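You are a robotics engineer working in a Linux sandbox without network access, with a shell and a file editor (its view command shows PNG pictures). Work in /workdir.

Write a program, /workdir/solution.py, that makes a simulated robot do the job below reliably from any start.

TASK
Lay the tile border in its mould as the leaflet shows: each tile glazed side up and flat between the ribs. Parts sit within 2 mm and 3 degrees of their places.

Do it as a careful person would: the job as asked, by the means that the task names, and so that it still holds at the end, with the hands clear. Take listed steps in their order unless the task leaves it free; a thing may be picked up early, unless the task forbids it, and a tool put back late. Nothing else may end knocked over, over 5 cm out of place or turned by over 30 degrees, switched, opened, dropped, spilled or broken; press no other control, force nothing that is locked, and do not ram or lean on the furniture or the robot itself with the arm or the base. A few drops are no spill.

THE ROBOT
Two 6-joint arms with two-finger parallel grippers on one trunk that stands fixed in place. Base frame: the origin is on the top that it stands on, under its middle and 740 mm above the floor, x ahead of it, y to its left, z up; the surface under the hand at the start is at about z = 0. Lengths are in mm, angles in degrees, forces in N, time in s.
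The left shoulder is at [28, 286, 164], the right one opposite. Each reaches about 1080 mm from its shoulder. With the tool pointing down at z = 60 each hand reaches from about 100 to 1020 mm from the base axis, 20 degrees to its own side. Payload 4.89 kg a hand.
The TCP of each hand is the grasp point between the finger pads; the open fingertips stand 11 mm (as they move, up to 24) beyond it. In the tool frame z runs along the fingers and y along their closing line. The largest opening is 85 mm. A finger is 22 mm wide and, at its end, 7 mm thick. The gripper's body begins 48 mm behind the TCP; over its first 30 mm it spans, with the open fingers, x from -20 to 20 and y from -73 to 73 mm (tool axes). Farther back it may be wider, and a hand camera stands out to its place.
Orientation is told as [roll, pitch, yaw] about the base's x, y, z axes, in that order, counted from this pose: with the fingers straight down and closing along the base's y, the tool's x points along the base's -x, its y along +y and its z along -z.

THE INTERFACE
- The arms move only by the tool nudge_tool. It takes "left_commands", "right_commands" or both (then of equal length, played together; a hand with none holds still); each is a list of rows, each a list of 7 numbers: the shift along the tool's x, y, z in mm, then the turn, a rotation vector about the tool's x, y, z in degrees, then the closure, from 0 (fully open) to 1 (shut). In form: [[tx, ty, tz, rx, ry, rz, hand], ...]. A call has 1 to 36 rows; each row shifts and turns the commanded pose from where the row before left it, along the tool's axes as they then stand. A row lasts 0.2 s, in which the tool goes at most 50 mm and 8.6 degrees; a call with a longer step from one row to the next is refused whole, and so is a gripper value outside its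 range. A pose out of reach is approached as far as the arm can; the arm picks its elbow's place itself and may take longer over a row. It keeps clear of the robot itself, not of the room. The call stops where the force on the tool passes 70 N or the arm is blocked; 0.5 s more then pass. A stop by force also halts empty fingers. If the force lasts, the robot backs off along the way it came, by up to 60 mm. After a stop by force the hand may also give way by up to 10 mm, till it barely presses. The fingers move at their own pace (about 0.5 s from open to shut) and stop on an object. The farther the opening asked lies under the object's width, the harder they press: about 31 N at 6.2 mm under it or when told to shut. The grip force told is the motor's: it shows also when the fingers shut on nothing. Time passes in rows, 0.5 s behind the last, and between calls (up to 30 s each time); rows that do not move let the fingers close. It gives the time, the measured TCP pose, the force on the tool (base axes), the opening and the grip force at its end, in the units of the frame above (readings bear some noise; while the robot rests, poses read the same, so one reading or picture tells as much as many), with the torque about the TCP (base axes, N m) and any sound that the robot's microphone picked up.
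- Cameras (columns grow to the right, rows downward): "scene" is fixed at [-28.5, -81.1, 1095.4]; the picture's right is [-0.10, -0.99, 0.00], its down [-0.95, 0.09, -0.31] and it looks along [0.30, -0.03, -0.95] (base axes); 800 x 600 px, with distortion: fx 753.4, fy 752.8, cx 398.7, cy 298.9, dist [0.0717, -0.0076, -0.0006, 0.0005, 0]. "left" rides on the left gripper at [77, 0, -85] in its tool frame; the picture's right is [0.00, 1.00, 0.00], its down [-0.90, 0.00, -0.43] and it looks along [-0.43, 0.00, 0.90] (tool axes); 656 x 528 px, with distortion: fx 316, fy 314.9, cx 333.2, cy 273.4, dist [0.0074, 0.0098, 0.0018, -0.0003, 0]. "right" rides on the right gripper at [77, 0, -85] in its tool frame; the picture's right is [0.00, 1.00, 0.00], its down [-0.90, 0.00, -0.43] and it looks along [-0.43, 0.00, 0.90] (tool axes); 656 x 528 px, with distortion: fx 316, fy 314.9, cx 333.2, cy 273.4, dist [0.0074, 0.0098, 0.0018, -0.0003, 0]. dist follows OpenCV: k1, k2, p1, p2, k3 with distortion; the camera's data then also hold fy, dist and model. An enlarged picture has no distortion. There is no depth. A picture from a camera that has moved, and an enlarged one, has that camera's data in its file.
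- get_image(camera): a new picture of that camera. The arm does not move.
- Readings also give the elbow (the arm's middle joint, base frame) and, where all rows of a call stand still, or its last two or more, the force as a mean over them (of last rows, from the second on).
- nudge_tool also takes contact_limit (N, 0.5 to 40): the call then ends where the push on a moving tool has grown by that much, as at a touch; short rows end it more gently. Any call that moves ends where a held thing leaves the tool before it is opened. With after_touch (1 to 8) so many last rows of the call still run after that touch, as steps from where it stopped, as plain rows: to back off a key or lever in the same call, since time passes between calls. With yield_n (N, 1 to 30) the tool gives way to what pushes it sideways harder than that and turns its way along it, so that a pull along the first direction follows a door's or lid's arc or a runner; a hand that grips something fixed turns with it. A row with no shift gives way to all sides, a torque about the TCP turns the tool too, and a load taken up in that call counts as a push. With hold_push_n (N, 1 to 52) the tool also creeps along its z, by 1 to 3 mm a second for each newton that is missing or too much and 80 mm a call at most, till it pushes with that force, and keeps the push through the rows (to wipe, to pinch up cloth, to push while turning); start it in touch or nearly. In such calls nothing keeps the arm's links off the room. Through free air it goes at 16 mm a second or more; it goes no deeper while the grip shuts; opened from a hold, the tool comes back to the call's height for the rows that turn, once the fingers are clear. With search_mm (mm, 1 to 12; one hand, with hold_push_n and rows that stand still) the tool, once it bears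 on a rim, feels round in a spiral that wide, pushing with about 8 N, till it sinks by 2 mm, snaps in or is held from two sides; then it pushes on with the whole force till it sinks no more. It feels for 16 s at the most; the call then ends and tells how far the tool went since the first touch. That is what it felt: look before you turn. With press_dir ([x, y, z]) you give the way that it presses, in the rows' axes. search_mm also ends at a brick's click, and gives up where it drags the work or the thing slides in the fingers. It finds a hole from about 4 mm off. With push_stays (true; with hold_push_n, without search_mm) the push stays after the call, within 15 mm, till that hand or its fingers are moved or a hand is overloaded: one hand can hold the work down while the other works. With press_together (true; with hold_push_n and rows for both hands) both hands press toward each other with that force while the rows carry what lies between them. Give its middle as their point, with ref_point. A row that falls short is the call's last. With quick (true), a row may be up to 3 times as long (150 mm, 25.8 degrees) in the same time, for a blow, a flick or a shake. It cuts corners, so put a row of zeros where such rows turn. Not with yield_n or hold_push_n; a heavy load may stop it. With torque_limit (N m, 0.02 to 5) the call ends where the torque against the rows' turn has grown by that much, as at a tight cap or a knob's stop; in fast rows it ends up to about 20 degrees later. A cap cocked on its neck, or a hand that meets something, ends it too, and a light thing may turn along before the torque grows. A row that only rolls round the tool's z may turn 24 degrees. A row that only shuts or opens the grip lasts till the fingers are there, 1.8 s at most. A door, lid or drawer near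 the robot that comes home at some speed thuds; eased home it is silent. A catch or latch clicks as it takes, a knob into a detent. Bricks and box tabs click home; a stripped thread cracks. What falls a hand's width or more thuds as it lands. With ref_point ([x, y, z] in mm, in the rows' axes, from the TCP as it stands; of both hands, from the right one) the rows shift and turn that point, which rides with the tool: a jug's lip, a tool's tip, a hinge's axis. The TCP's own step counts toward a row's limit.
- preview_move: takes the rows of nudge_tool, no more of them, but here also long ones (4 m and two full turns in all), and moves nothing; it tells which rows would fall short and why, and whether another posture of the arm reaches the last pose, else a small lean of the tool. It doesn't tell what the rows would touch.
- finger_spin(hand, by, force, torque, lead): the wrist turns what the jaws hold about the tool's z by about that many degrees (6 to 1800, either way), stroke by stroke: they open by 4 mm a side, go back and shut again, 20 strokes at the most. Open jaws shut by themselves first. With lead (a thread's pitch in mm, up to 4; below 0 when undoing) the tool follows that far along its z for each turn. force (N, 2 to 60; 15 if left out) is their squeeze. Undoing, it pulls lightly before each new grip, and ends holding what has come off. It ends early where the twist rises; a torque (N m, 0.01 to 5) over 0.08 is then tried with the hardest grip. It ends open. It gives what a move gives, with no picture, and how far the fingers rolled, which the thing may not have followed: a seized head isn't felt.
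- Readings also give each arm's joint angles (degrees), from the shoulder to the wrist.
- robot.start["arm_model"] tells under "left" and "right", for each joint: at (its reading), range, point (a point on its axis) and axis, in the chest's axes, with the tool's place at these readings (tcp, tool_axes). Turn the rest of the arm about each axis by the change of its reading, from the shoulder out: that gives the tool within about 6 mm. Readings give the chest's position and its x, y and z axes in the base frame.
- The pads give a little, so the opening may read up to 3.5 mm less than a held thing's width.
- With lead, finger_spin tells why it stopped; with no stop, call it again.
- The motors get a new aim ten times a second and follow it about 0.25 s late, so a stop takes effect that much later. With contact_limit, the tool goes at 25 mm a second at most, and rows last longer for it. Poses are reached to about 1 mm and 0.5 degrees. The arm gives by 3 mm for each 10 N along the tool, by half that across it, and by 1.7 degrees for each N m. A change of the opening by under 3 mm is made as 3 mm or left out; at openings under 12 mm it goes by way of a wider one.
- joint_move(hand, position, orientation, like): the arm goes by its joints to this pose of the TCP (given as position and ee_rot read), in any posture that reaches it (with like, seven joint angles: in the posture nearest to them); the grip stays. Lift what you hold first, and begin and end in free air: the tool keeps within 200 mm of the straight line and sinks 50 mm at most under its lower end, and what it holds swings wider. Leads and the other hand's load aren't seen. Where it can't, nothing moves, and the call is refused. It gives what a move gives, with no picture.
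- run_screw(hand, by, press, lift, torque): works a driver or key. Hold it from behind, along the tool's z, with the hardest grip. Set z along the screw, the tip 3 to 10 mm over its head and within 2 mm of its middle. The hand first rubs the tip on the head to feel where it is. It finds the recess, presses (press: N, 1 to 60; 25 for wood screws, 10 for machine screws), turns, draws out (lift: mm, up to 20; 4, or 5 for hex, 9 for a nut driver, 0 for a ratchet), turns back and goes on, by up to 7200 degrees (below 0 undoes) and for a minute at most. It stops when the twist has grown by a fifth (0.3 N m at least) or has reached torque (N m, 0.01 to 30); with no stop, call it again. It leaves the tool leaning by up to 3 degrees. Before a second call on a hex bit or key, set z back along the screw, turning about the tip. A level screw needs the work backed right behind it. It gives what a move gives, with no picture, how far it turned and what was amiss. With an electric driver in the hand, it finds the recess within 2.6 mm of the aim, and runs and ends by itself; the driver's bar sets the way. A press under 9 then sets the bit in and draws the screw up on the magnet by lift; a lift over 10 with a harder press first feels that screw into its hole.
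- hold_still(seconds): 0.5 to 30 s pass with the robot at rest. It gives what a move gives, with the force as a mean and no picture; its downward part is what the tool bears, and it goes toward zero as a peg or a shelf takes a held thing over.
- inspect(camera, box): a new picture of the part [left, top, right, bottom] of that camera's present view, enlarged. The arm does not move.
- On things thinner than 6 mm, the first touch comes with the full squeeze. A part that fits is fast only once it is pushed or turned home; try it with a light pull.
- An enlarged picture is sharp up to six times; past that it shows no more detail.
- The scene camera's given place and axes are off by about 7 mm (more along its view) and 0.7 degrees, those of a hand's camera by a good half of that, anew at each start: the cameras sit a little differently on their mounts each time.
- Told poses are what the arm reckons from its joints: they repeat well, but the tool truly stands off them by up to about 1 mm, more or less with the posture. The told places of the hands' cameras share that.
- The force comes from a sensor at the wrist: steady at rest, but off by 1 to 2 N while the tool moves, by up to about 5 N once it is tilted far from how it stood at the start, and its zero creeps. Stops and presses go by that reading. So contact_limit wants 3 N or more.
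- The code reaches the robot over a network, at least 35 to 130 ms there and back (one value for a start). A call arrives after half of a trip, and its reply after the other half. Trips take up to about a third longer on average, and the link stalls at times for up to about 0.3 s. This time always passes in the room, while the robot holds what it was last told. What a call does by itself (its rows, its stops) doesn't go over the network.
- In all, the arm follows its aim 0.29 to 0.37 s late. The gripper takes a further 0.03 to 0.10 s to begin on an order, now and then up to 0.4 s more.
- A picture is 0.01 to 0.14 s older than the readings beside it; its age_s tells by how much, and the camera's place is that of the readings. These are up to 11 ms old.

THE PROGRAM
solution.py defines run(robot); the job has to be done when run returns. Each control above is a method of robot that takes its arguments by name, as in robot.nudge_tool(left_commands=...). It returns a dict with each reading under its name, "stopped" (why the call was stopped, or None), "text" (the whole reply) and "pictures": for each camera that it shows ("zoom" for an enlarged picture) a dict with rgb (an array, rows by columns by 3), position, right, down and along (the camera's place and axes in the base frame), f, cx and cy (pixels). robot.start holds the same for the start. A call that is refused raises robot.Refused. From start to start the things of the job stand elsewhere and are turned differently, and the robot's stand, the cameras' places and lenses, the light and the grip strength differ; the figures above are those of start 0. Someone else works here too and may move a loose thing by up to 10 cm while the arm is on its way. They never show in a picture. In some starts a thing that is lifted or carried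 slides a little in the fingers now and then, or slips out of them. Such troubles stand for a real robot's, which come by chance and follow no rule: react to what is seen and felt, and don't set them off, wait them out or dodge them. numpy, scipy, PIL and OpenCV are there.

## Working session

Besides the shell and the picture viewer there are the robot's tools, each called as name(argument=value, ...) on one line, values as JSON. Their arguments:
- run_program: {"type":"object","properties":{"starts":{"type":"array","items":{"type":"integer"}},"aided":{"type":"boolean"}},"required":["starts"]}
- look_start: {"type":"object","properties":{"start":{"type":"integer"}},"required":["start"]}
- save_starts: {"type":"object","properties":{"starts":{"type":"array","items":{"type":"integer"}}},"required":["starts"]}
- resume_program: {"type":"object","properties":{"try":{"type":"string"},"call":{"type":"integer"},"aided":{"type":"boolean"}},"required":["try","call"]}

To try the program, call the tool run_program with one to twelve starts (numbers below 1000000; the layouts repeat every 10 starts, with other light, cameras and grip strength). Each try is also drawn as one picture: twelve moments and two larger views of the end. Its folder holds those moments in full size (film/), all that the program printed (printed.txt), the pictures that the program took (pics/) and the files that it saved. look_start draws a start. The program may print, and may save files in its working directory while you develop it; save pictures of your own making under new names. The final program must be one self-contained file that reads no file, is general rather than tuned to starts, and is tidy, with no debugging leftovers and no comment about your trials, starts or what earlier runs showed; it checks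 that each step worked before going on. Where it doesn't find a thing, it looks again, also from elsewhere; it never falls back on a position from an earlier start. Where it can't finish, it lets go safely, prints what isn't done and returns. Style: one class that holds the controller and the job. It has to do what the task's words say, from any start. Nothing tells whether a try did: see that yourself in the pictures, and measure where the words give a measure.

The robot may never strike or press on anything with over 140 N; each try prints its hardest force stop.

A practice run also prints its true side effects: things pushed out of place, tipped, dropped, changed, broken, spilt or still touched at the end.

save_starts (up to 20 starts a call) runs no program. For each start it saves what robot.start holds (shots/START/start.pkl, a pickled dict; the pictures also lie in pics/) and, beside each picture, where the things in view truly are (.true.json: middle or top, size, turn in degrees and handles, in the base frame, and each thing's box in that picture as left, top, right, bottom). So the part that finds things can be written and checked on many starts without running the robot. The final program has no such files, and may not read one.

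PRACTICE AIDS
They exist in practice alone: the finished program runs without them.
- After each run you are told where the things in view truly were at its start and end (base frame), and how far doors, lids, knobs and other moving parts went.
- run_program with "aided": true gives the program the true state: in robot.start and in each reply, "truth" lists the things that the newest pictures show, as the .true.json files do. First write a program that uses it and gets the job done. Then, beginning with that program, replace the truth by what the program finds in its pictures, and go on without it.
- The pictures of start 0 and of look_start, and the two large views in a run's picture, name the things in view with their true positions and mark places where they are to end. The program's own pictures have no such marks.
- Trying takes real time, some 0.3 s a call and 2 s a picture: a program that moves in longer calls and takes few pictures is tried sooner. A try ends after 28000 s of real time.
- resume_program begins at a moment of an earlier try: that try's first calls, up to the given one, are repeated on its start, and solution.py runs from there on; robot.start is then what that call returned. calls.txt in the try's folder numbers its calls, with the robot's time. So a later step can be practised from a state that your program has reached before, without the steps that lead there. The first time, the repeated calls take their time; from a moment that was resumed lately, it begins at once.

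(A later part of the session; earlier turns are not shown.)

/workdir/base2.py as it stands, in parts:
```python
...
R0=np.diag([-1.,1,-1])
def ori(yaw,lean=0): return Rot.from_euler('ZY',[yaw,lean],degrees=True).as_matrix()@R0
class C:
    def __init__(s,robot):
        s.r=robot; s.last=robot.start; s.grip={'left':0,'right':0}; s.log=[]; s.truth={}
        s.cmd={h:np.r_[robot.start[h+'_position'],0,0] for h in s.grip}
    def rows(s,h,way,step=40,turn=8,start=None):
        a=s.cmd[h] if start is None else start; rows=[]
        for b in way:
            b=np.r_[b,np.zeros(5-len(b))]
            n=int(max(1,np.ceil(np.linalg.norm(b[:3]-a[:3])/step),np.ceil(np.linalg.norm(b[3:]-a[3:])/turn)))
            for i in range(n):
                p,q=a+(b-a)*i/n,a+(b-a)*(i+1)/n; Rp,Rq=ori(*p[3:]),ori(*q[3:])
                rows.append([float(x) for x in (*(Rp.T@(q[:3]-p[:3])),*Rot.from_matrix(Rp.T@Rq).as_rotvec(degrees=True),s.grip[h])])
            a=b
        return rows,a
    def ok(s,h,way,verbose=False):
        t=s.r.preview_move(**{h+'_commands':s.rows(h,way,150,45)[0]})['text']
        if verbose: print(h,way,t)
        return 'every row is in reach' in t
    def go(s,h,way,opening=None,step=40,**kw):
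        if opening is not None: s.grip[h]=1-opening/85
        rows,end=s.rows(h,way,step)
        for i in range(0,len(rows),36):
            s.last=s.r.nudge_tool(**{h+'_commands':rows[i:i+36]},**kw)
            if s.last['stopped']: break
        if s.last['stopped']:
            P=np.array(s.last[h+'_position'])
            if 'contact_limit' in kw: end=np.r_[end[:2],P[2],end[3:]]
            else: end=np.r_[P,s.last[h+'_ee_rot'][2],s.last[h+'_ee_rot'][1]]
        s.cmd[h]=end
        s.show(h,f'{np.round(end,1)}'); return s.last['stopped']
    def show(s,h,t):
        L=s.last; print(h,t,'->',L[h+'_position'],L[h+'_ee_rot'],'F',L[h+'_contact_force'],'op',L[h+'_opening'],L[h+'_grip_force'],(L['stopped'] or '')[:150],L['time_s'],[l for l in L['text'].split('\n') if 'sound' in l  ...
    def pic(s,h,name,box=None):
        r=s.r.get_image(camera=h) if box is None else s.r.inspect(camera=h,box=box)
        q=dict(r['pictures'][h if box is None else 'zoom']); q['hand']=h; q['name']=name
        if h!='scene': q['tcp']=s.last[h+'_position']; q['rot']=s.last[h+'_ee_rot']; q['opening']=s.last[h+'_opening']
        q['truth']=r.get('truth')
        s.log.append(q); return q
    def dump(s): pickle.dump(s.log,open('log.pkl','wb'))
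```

View /workdir/my/a.png

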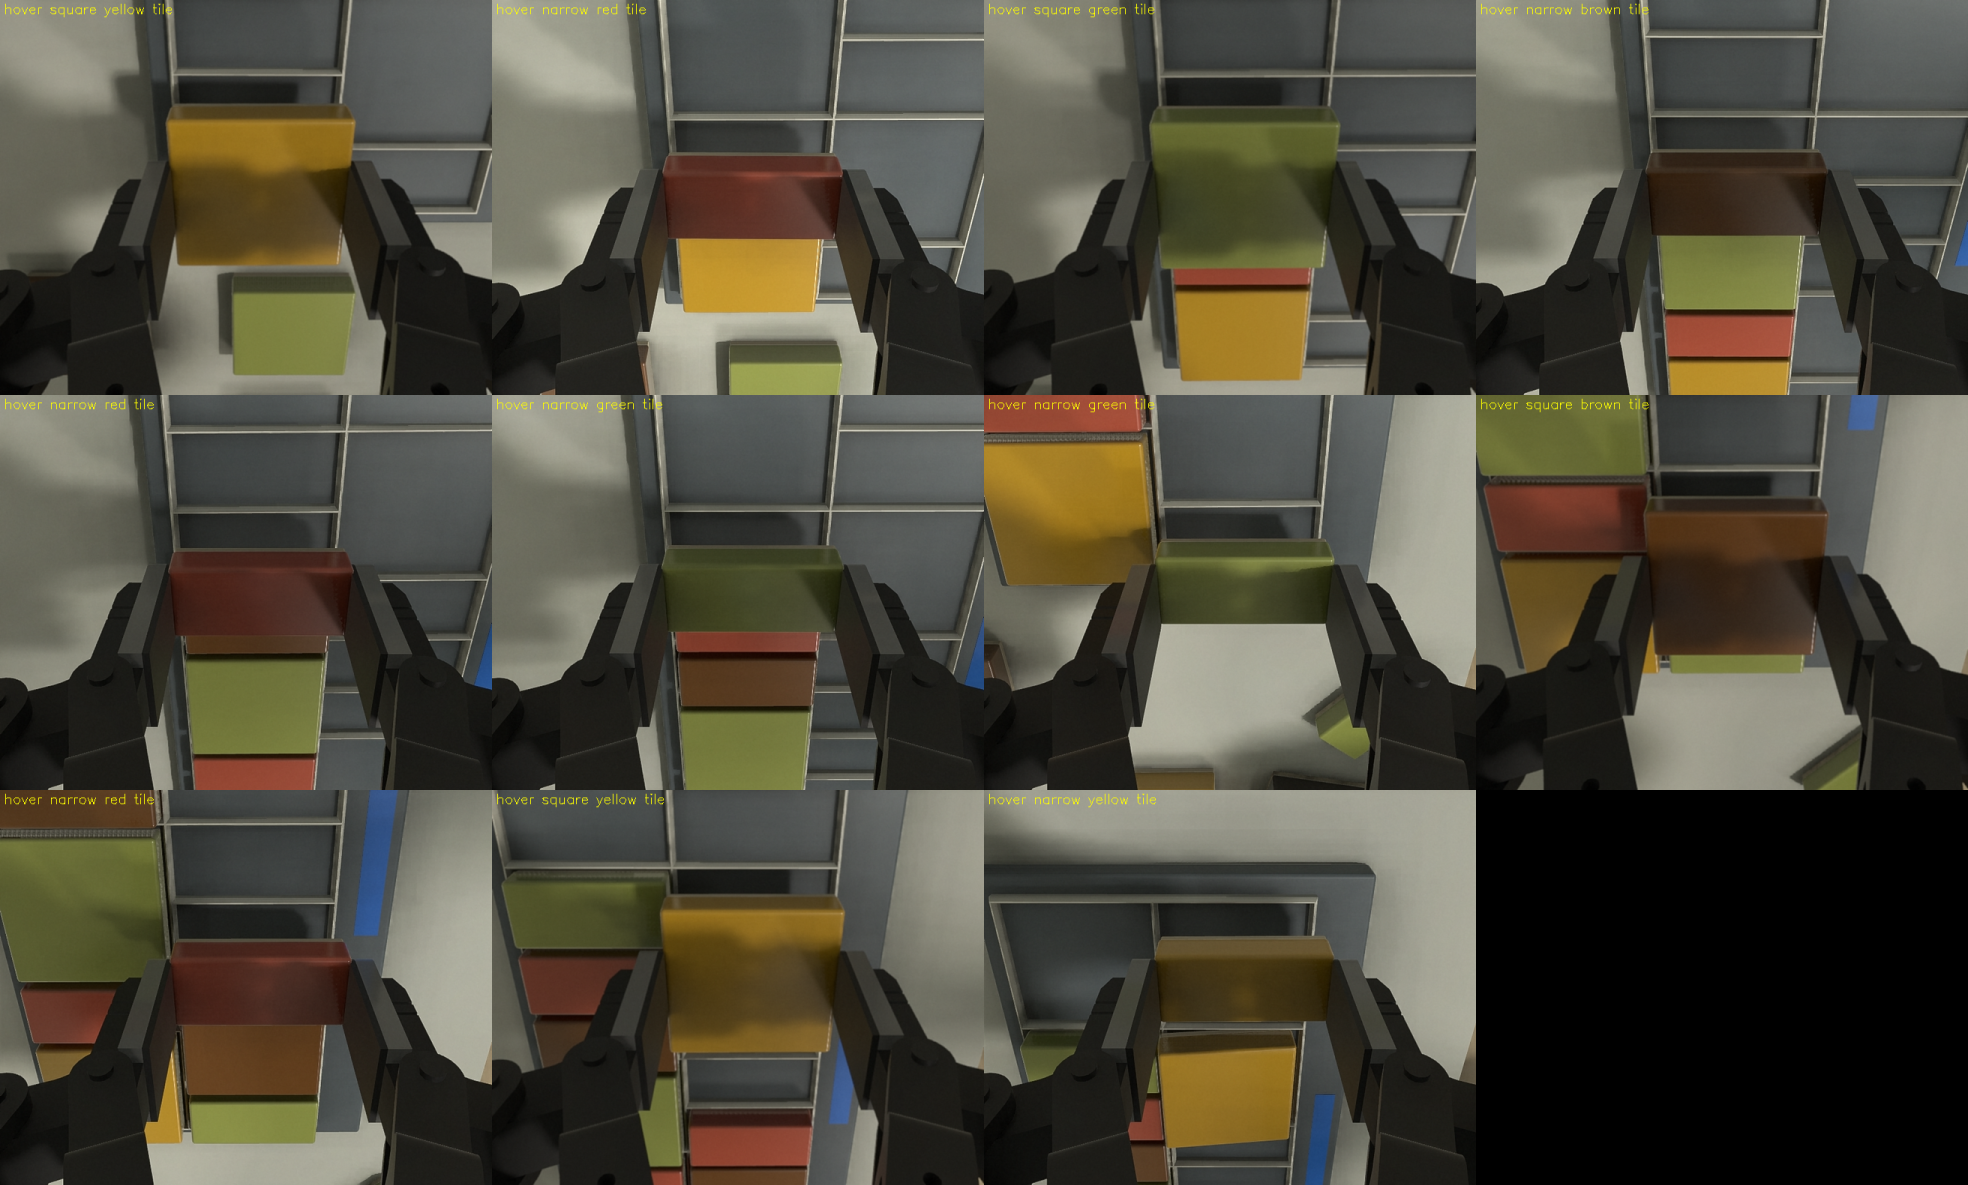

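View /workdir/my/b.png

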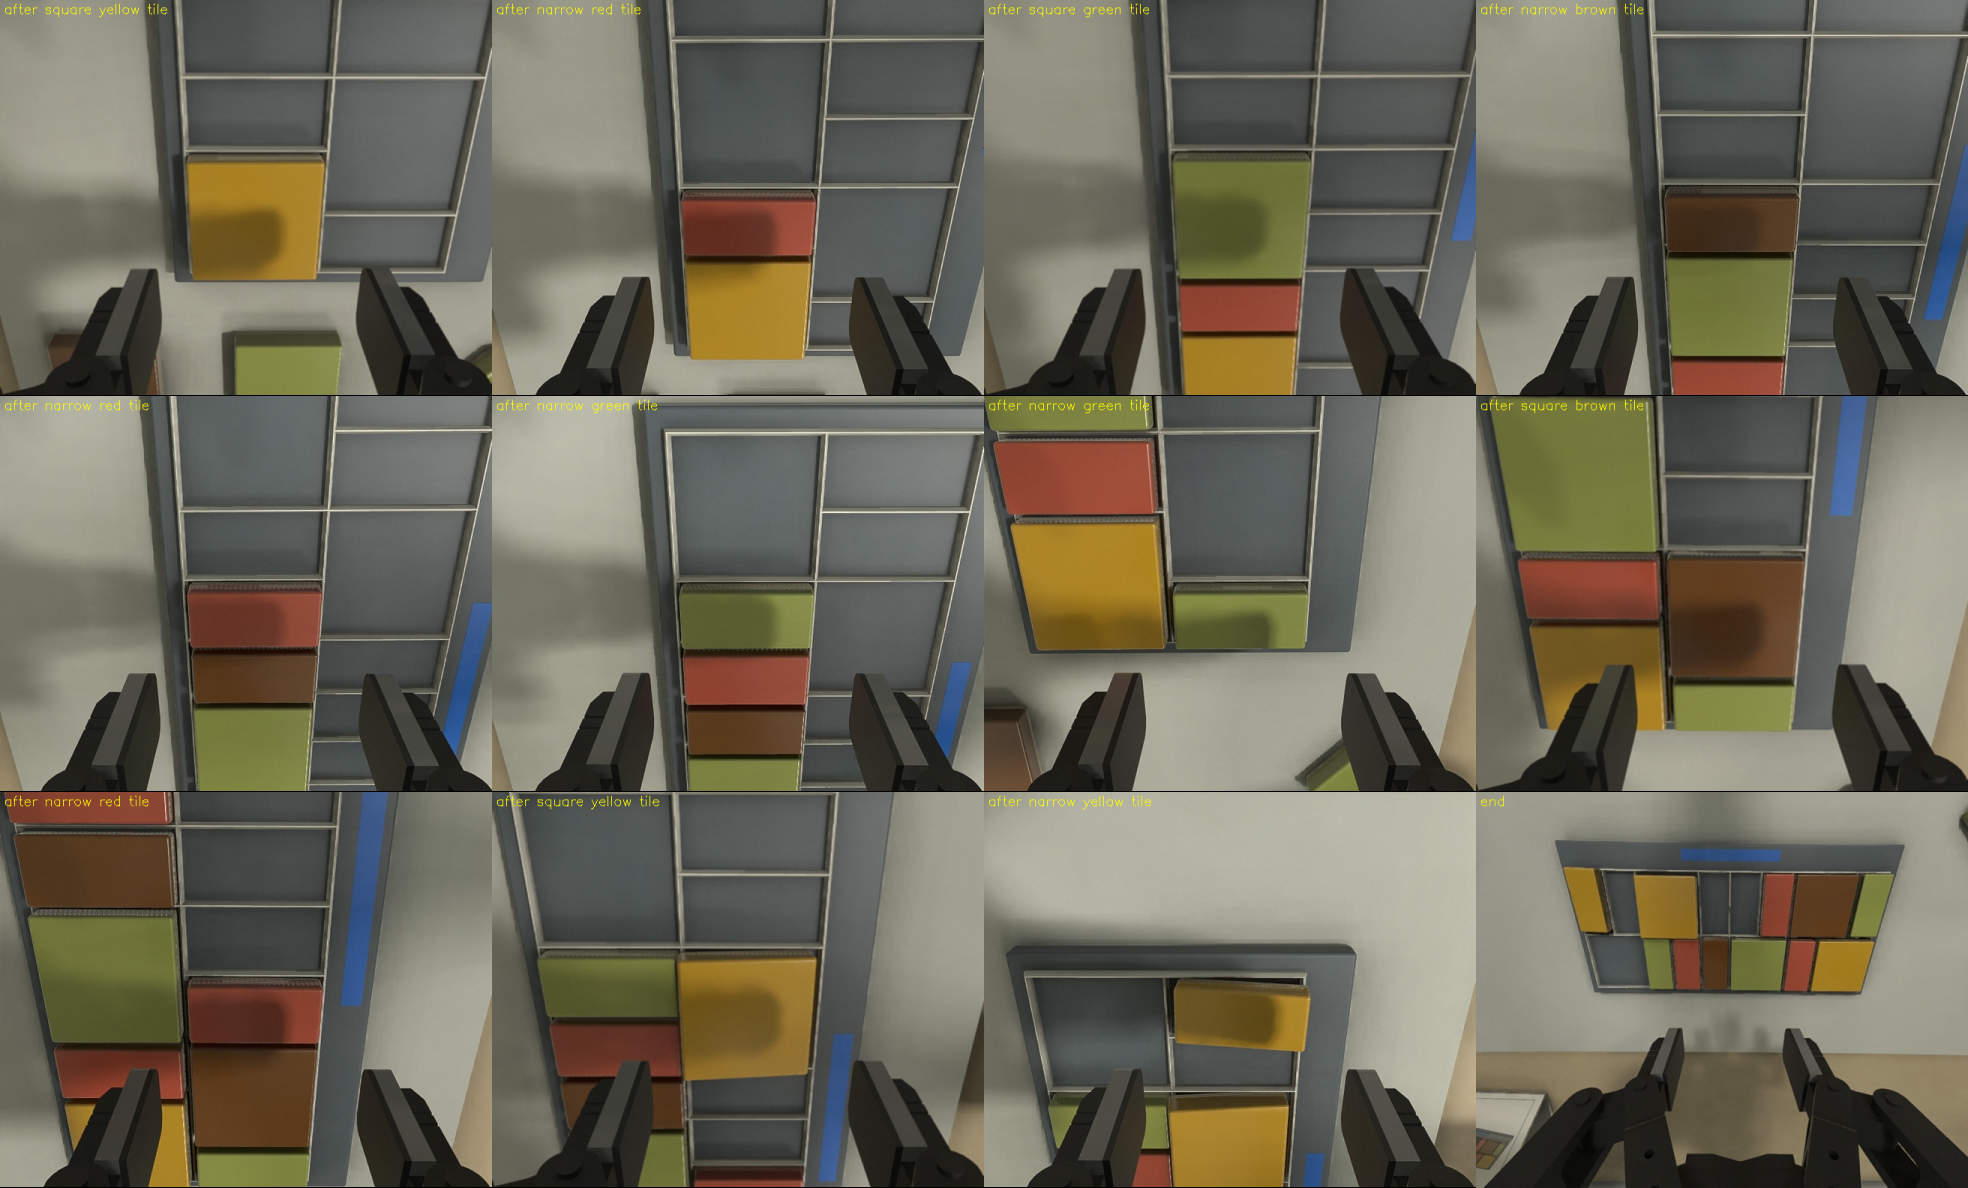

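View /workdir/my/c.png

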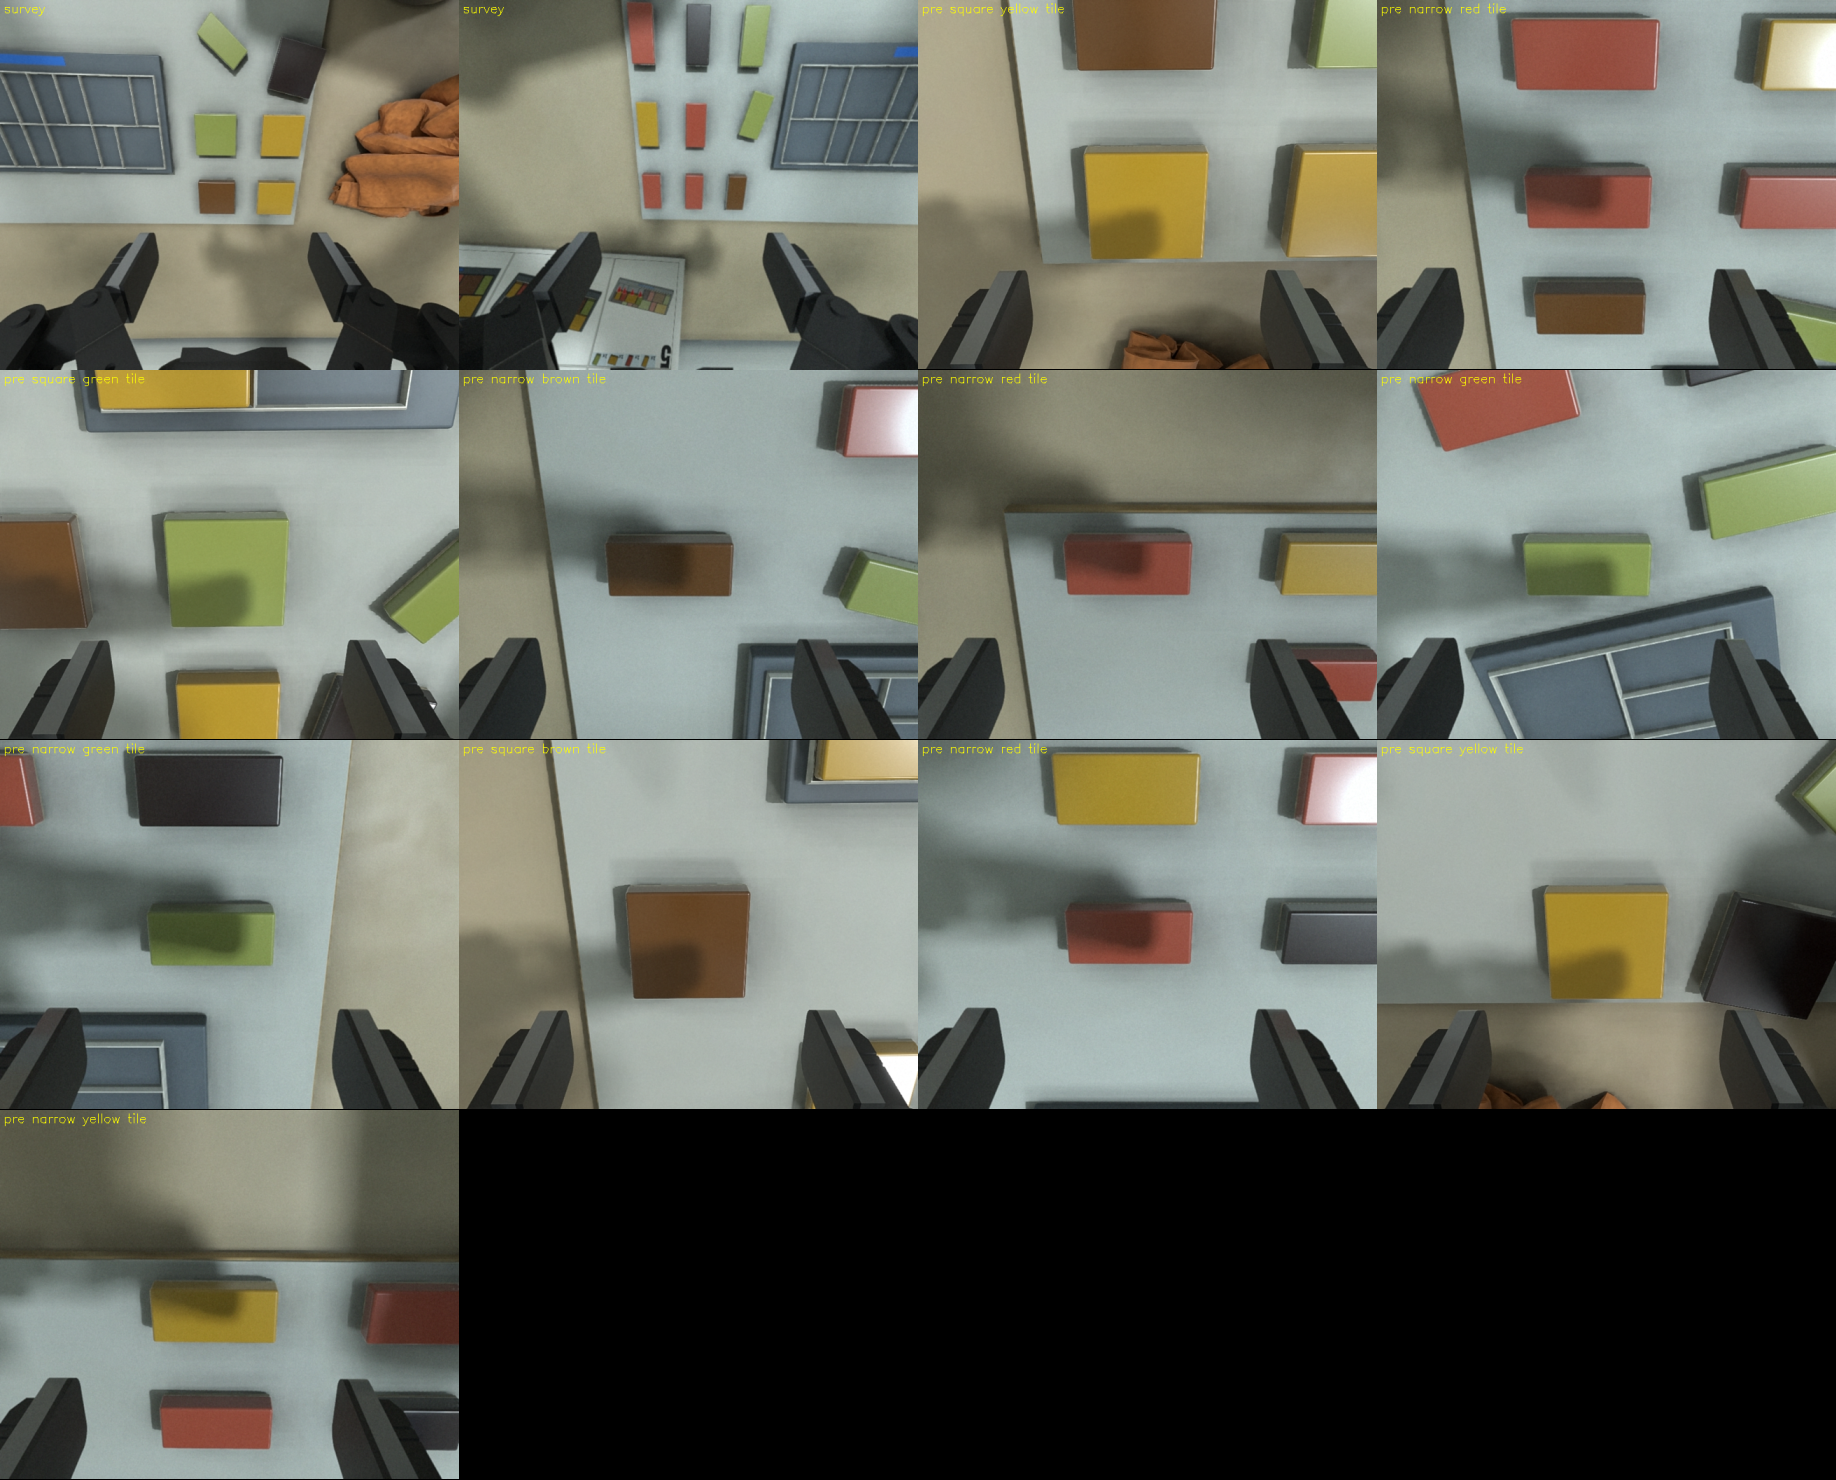

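```bash
cd /workdir; python3 - <<'EOF'
s=open('base2.py').read()
s=s.replace("""        s.cmd[h]=end
        s.show(h,f'{np.round(end,1)}'); return s.last['stopped']""","""        s.show(h,f'{np.round(end,1)}')
        P=np.array(s.last[h+'_position']); Rm=Rot.from_euler('xyz',s.last[h+'_ee_rot'],degrees=True).as_matrix()@R0
        k=0.8 if s.last['stopped'] else 0.4
        R=ori(*end[3:])
        s.err[h]=Rot.from_rotvec(k*Rot.from_matrix(R.T@Rm).as_rotvec()).as_matrix()
        s.cmd[h]=end.copy(); s.cmd[h][:3]+=k*(P-end[:3])
        return s.last['stopped']""")
s=s.replace("s.truth={}","s.truth={}; s.err={h:np.eye(3) for h in s.grip}")
s=s.replace("Rp,Rq=ori(*p[3:]),ori(*q[3:])","Rp,Rq=ori(*p[3:])@(np.eye(3) if rows else s.err[h]),ori(*q[3:])")
s=s.replace("turn=8,","turn=7.5,")
open('base2.py','w').write(s)
EOF
cat base2.py > solution.py; cat >> solution.py <<'EOF'
PAT=[(1,0,2,'yellow'),(1,2,1,'red'),(1,3,2,'green'),(1,5,1,'brown'),(1,6,1,'red'),(1,7,1,'green'),(1,8,2,'black'),
(-1,0,1,'green'),(-1,1,2,'brown'),(-1,3,1,'red'),(-1,4,1,'black'),(-1,5,1,'green'),(-1,6,2,'yellow'),(-1,8,1,'red'),(-1,9,1,'yellow')]
def run(robot):
    c=C(robot)
    try: job(c)
    finally: c.dump()
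def ext(o): return np.interp(o,[0,25,42.5,49,59,68.5,85],[23.9,23.9,22.2,21.2,19.3,16.8,11])
def job(c):
    park={'left':[400,330,330,0],'right':[400,-330,330,0]}
    for h in park: c.go(h,[np.r_[c.cmd[h][:2],340],park[h]])
    T=[]
    def upd(q):
        for t in q['truth']:
            if 'tile' not in t['name']: continue
            if not any(s['name']==t['name'] and np.linalg.norm(np.subtract(s['centre'],t['centre']))<3 for s in T):
                if len(T)>=15: print('NEW',t)
                T.append(t)
    c.go('right',[[390,-430,310,0,-25]]); c.pic('right','leaf'); c.pic('right','leafz',[40,80,400,370])
    for h in ('right','left'):
        sg=1 if h=='left' else -1
        c.go(h,[[330,sg*200,320,0,10]]); q=c.pic(h,'survey'); upd(q)
        M=[t for t in q['truth'] if 'mould' in t['name']][0]
        print([t for t in q['truth'] if 'leaf' in t['name']])
        x,y,_=M['centre']
        c.go(h,[[x+45,y,150,0]]); upd(c.pic(h,'cal'))
        c.go(h,[[x,y+40,100,90]]); c.pic(h,'cal')
        c.go(h,[[x,y-40,100,-90]]); c.pic(h,'cal')
        c.go(h,[park[h]])
    a=np.radians(M['yaw']); U=np.array([np.cos(a),np.sin(a)]); V=np.array([-U[1],U[0]]); O=np.array(M['centre'][:2])+6*V
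    cur=[None]; free=[]
    def use(h):
        if cur[0] and cur[0]!=h: g=cur[0]; c.go(g,[np.r_[c.cmd[g][:2],150,c.cmd[g][3:]],park[g]])
        cur[0]=h
    def inmould(t): 
        p=np.array(t['centre'][:2])-O; return abs(p@U)<135 and abs(p@V)<60
    done=[]
    for row,u0,w,col in PAT:
      name=('square ' if w==2 else 'narrow ')+col+' tile'
      for attempt in range(4):
        cands=sorted([t for t in T if t['name']==name and not any(np.linalg.norm(np.array(t['centre'][:2])-p)<5 for p in done)],key=lambda t:-np.hypot(t['centre'][0]-60,abs(t['centre'][1])-420))
        if not cands: print('NONE',name); break
        t=cands[0]; x,y,z=t['centre']
        if t['tilt']>15: print('TILTED',t); T.remove(t); continue
        h='left' if y>O[1] else 'right'
        use(h)
        per=90 if w==2 else 180
        yaw=(t['yaw']-(110-per))%per+(110-per)
        d=8 if row==1 else 5
        zg=z+6-d+21.2
        print('-----',name,t['centre'],t['yaw'],yaw)
        up=lambda z=95: np.r_[c.cmd[h][:2],max(z,c.cmd[h][2]),c.cmd[h][3:]]
        if not c.ok(h,[up(),[x,y,95,yaw],[x,y,zg,yaw]]):
            plan=None
            spot=max(free,key=lambda p:np.hypot(p[0]-60,abs(p[1])-420)-2*abs(p[1]-y)*(p[1]*y<0))
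            for lean in (15,-15,25,-25,35,-35,45,-45):
                for k in range(-2,3):
                    yw=(t['yaw']+45)%90-45+90*k
                    if abs(yw)>140: continue
                    wid=49 if w==2 or abs((yw-t['yaw']+90)%180-90)<45 else 23
                    R=ori(yw,lean); low=np.array([x,y,z-6+1.5+11*np.sin(np.radians(abs(lean)))])-R[:,2]*ext(wid)
                    way=[up(110),np.r_[low[:2],110,yw,lean],np.r_[low,yw,lean]]
                    if c.ok(h,way): plan=(way,wid,low,yw,lean); break
                if plan: break
            if not plan: print('SKIP'); break
            way,wid,low,yw,lean=plan; print('LEAN',yw,lean,wid)
            c.go(h,way[:2],opening=wid+18); c.pic(h,'leanpre '+name)
            c.go(h,way[2:],step=15); c.go(h,[c.cmd[h]],opening=wid-9)
            off=low[:2]-[x,y]
            lost=c.go(h,[np.r_[low[:2],low[2]+25,yw,lean],np.r_[spot+off,low[2]+25,yw,lean]],step=25)
            c.pic(h,'leanheld '+name,[170,200,498,464])
            if not lost: c.go(h,[np.r_[spot+off,low[2]-2,yw,lean]],step=4,contact_limit=4)
            c.go(h,[c.cmd[h]],opening=wid+12); c.go(h,[up(110)])
            T.remove(t); upd(c.pic(h,'leanafter '+name)); continue
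        c.go(h,[up(),[x,y,95,yaw]],opening=66)
        q=c.pic(h,'pre '+name,[170,130,498,394])
        if not any(s['name']==name and np.linalg.norm(np.subtract(s['centre'],t['centre']))<3 for s in q['truth']):
            print('MOVED'); T.remove(t); c.go(h,[up(200)]); upd(c.pic(h,'moved')); continue
        T.remove(t)
        if not inmould(t): free.append(np.array([x,y]))
        c.go(h,[[x,y,zg+10,yaw],[x,y,zg,yaw]],step=10)
        c.go(h,[[x,y,zg,yaw]],opening=40)
        zc=zg+29+15-z
        P=O+U*(u0+w/2-5)*26+V*row*26; ya=M['yaw']+180
        if c.go(h,[[x,y,zc,yaw],[*P,zc,ya]],step=30) or c.last[h+'_opening']<45:
            print('LOST'); c.pic(h,'lost'); c.go(h,[up(130)],opening=68); upd(c.pic(h,'lost2')); continue
        q=c.pic(h,'hover '+name,[170,200,498,464])
        held=[s for s in q['truth'] if s['name']==name and s['centre'][2]>35]
        if held:
            s=held[0]; rel=np.array(s['centre'])-c.last[h+'_position']; print('held',rel.round(1),s['yaw']-ya,s['tilt'],'exp z',round(z-zg,1))
            if np.linalg.norm(rel[:2])>1.7: print('SLID'); P2=P-rel[:2]
            else: P2=P
        else: P2=P
        c.go(h,[[*P2,zc-8,ya],[*P2,zg+9+15-z,ya]],step=4,contact_limit=4)
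        c.go(h,[c.cmd[h]],opening=57)
        c.go(h,[[*P,95,ya]],step=20)
        q=c.pic(h,'after '+name,[170,130,498,394]); done.append(P)
        print('want',P.round(1),[(t['centre'],t['yaw'],t['tilt'],t['foot_top_z']) for t in q['truth'] if t['name']==name and np.linalg.norm(t['centre'][:2]-P)<20])
        break
    c.go(cur[0],[[O[0]+45,O[1],150,0]]); c.pic(cur[0],'end')
    c.go(cur[0],[park[cur[0]]])
    print('\n'*1500)
EOF
```

```text
(no output)
```

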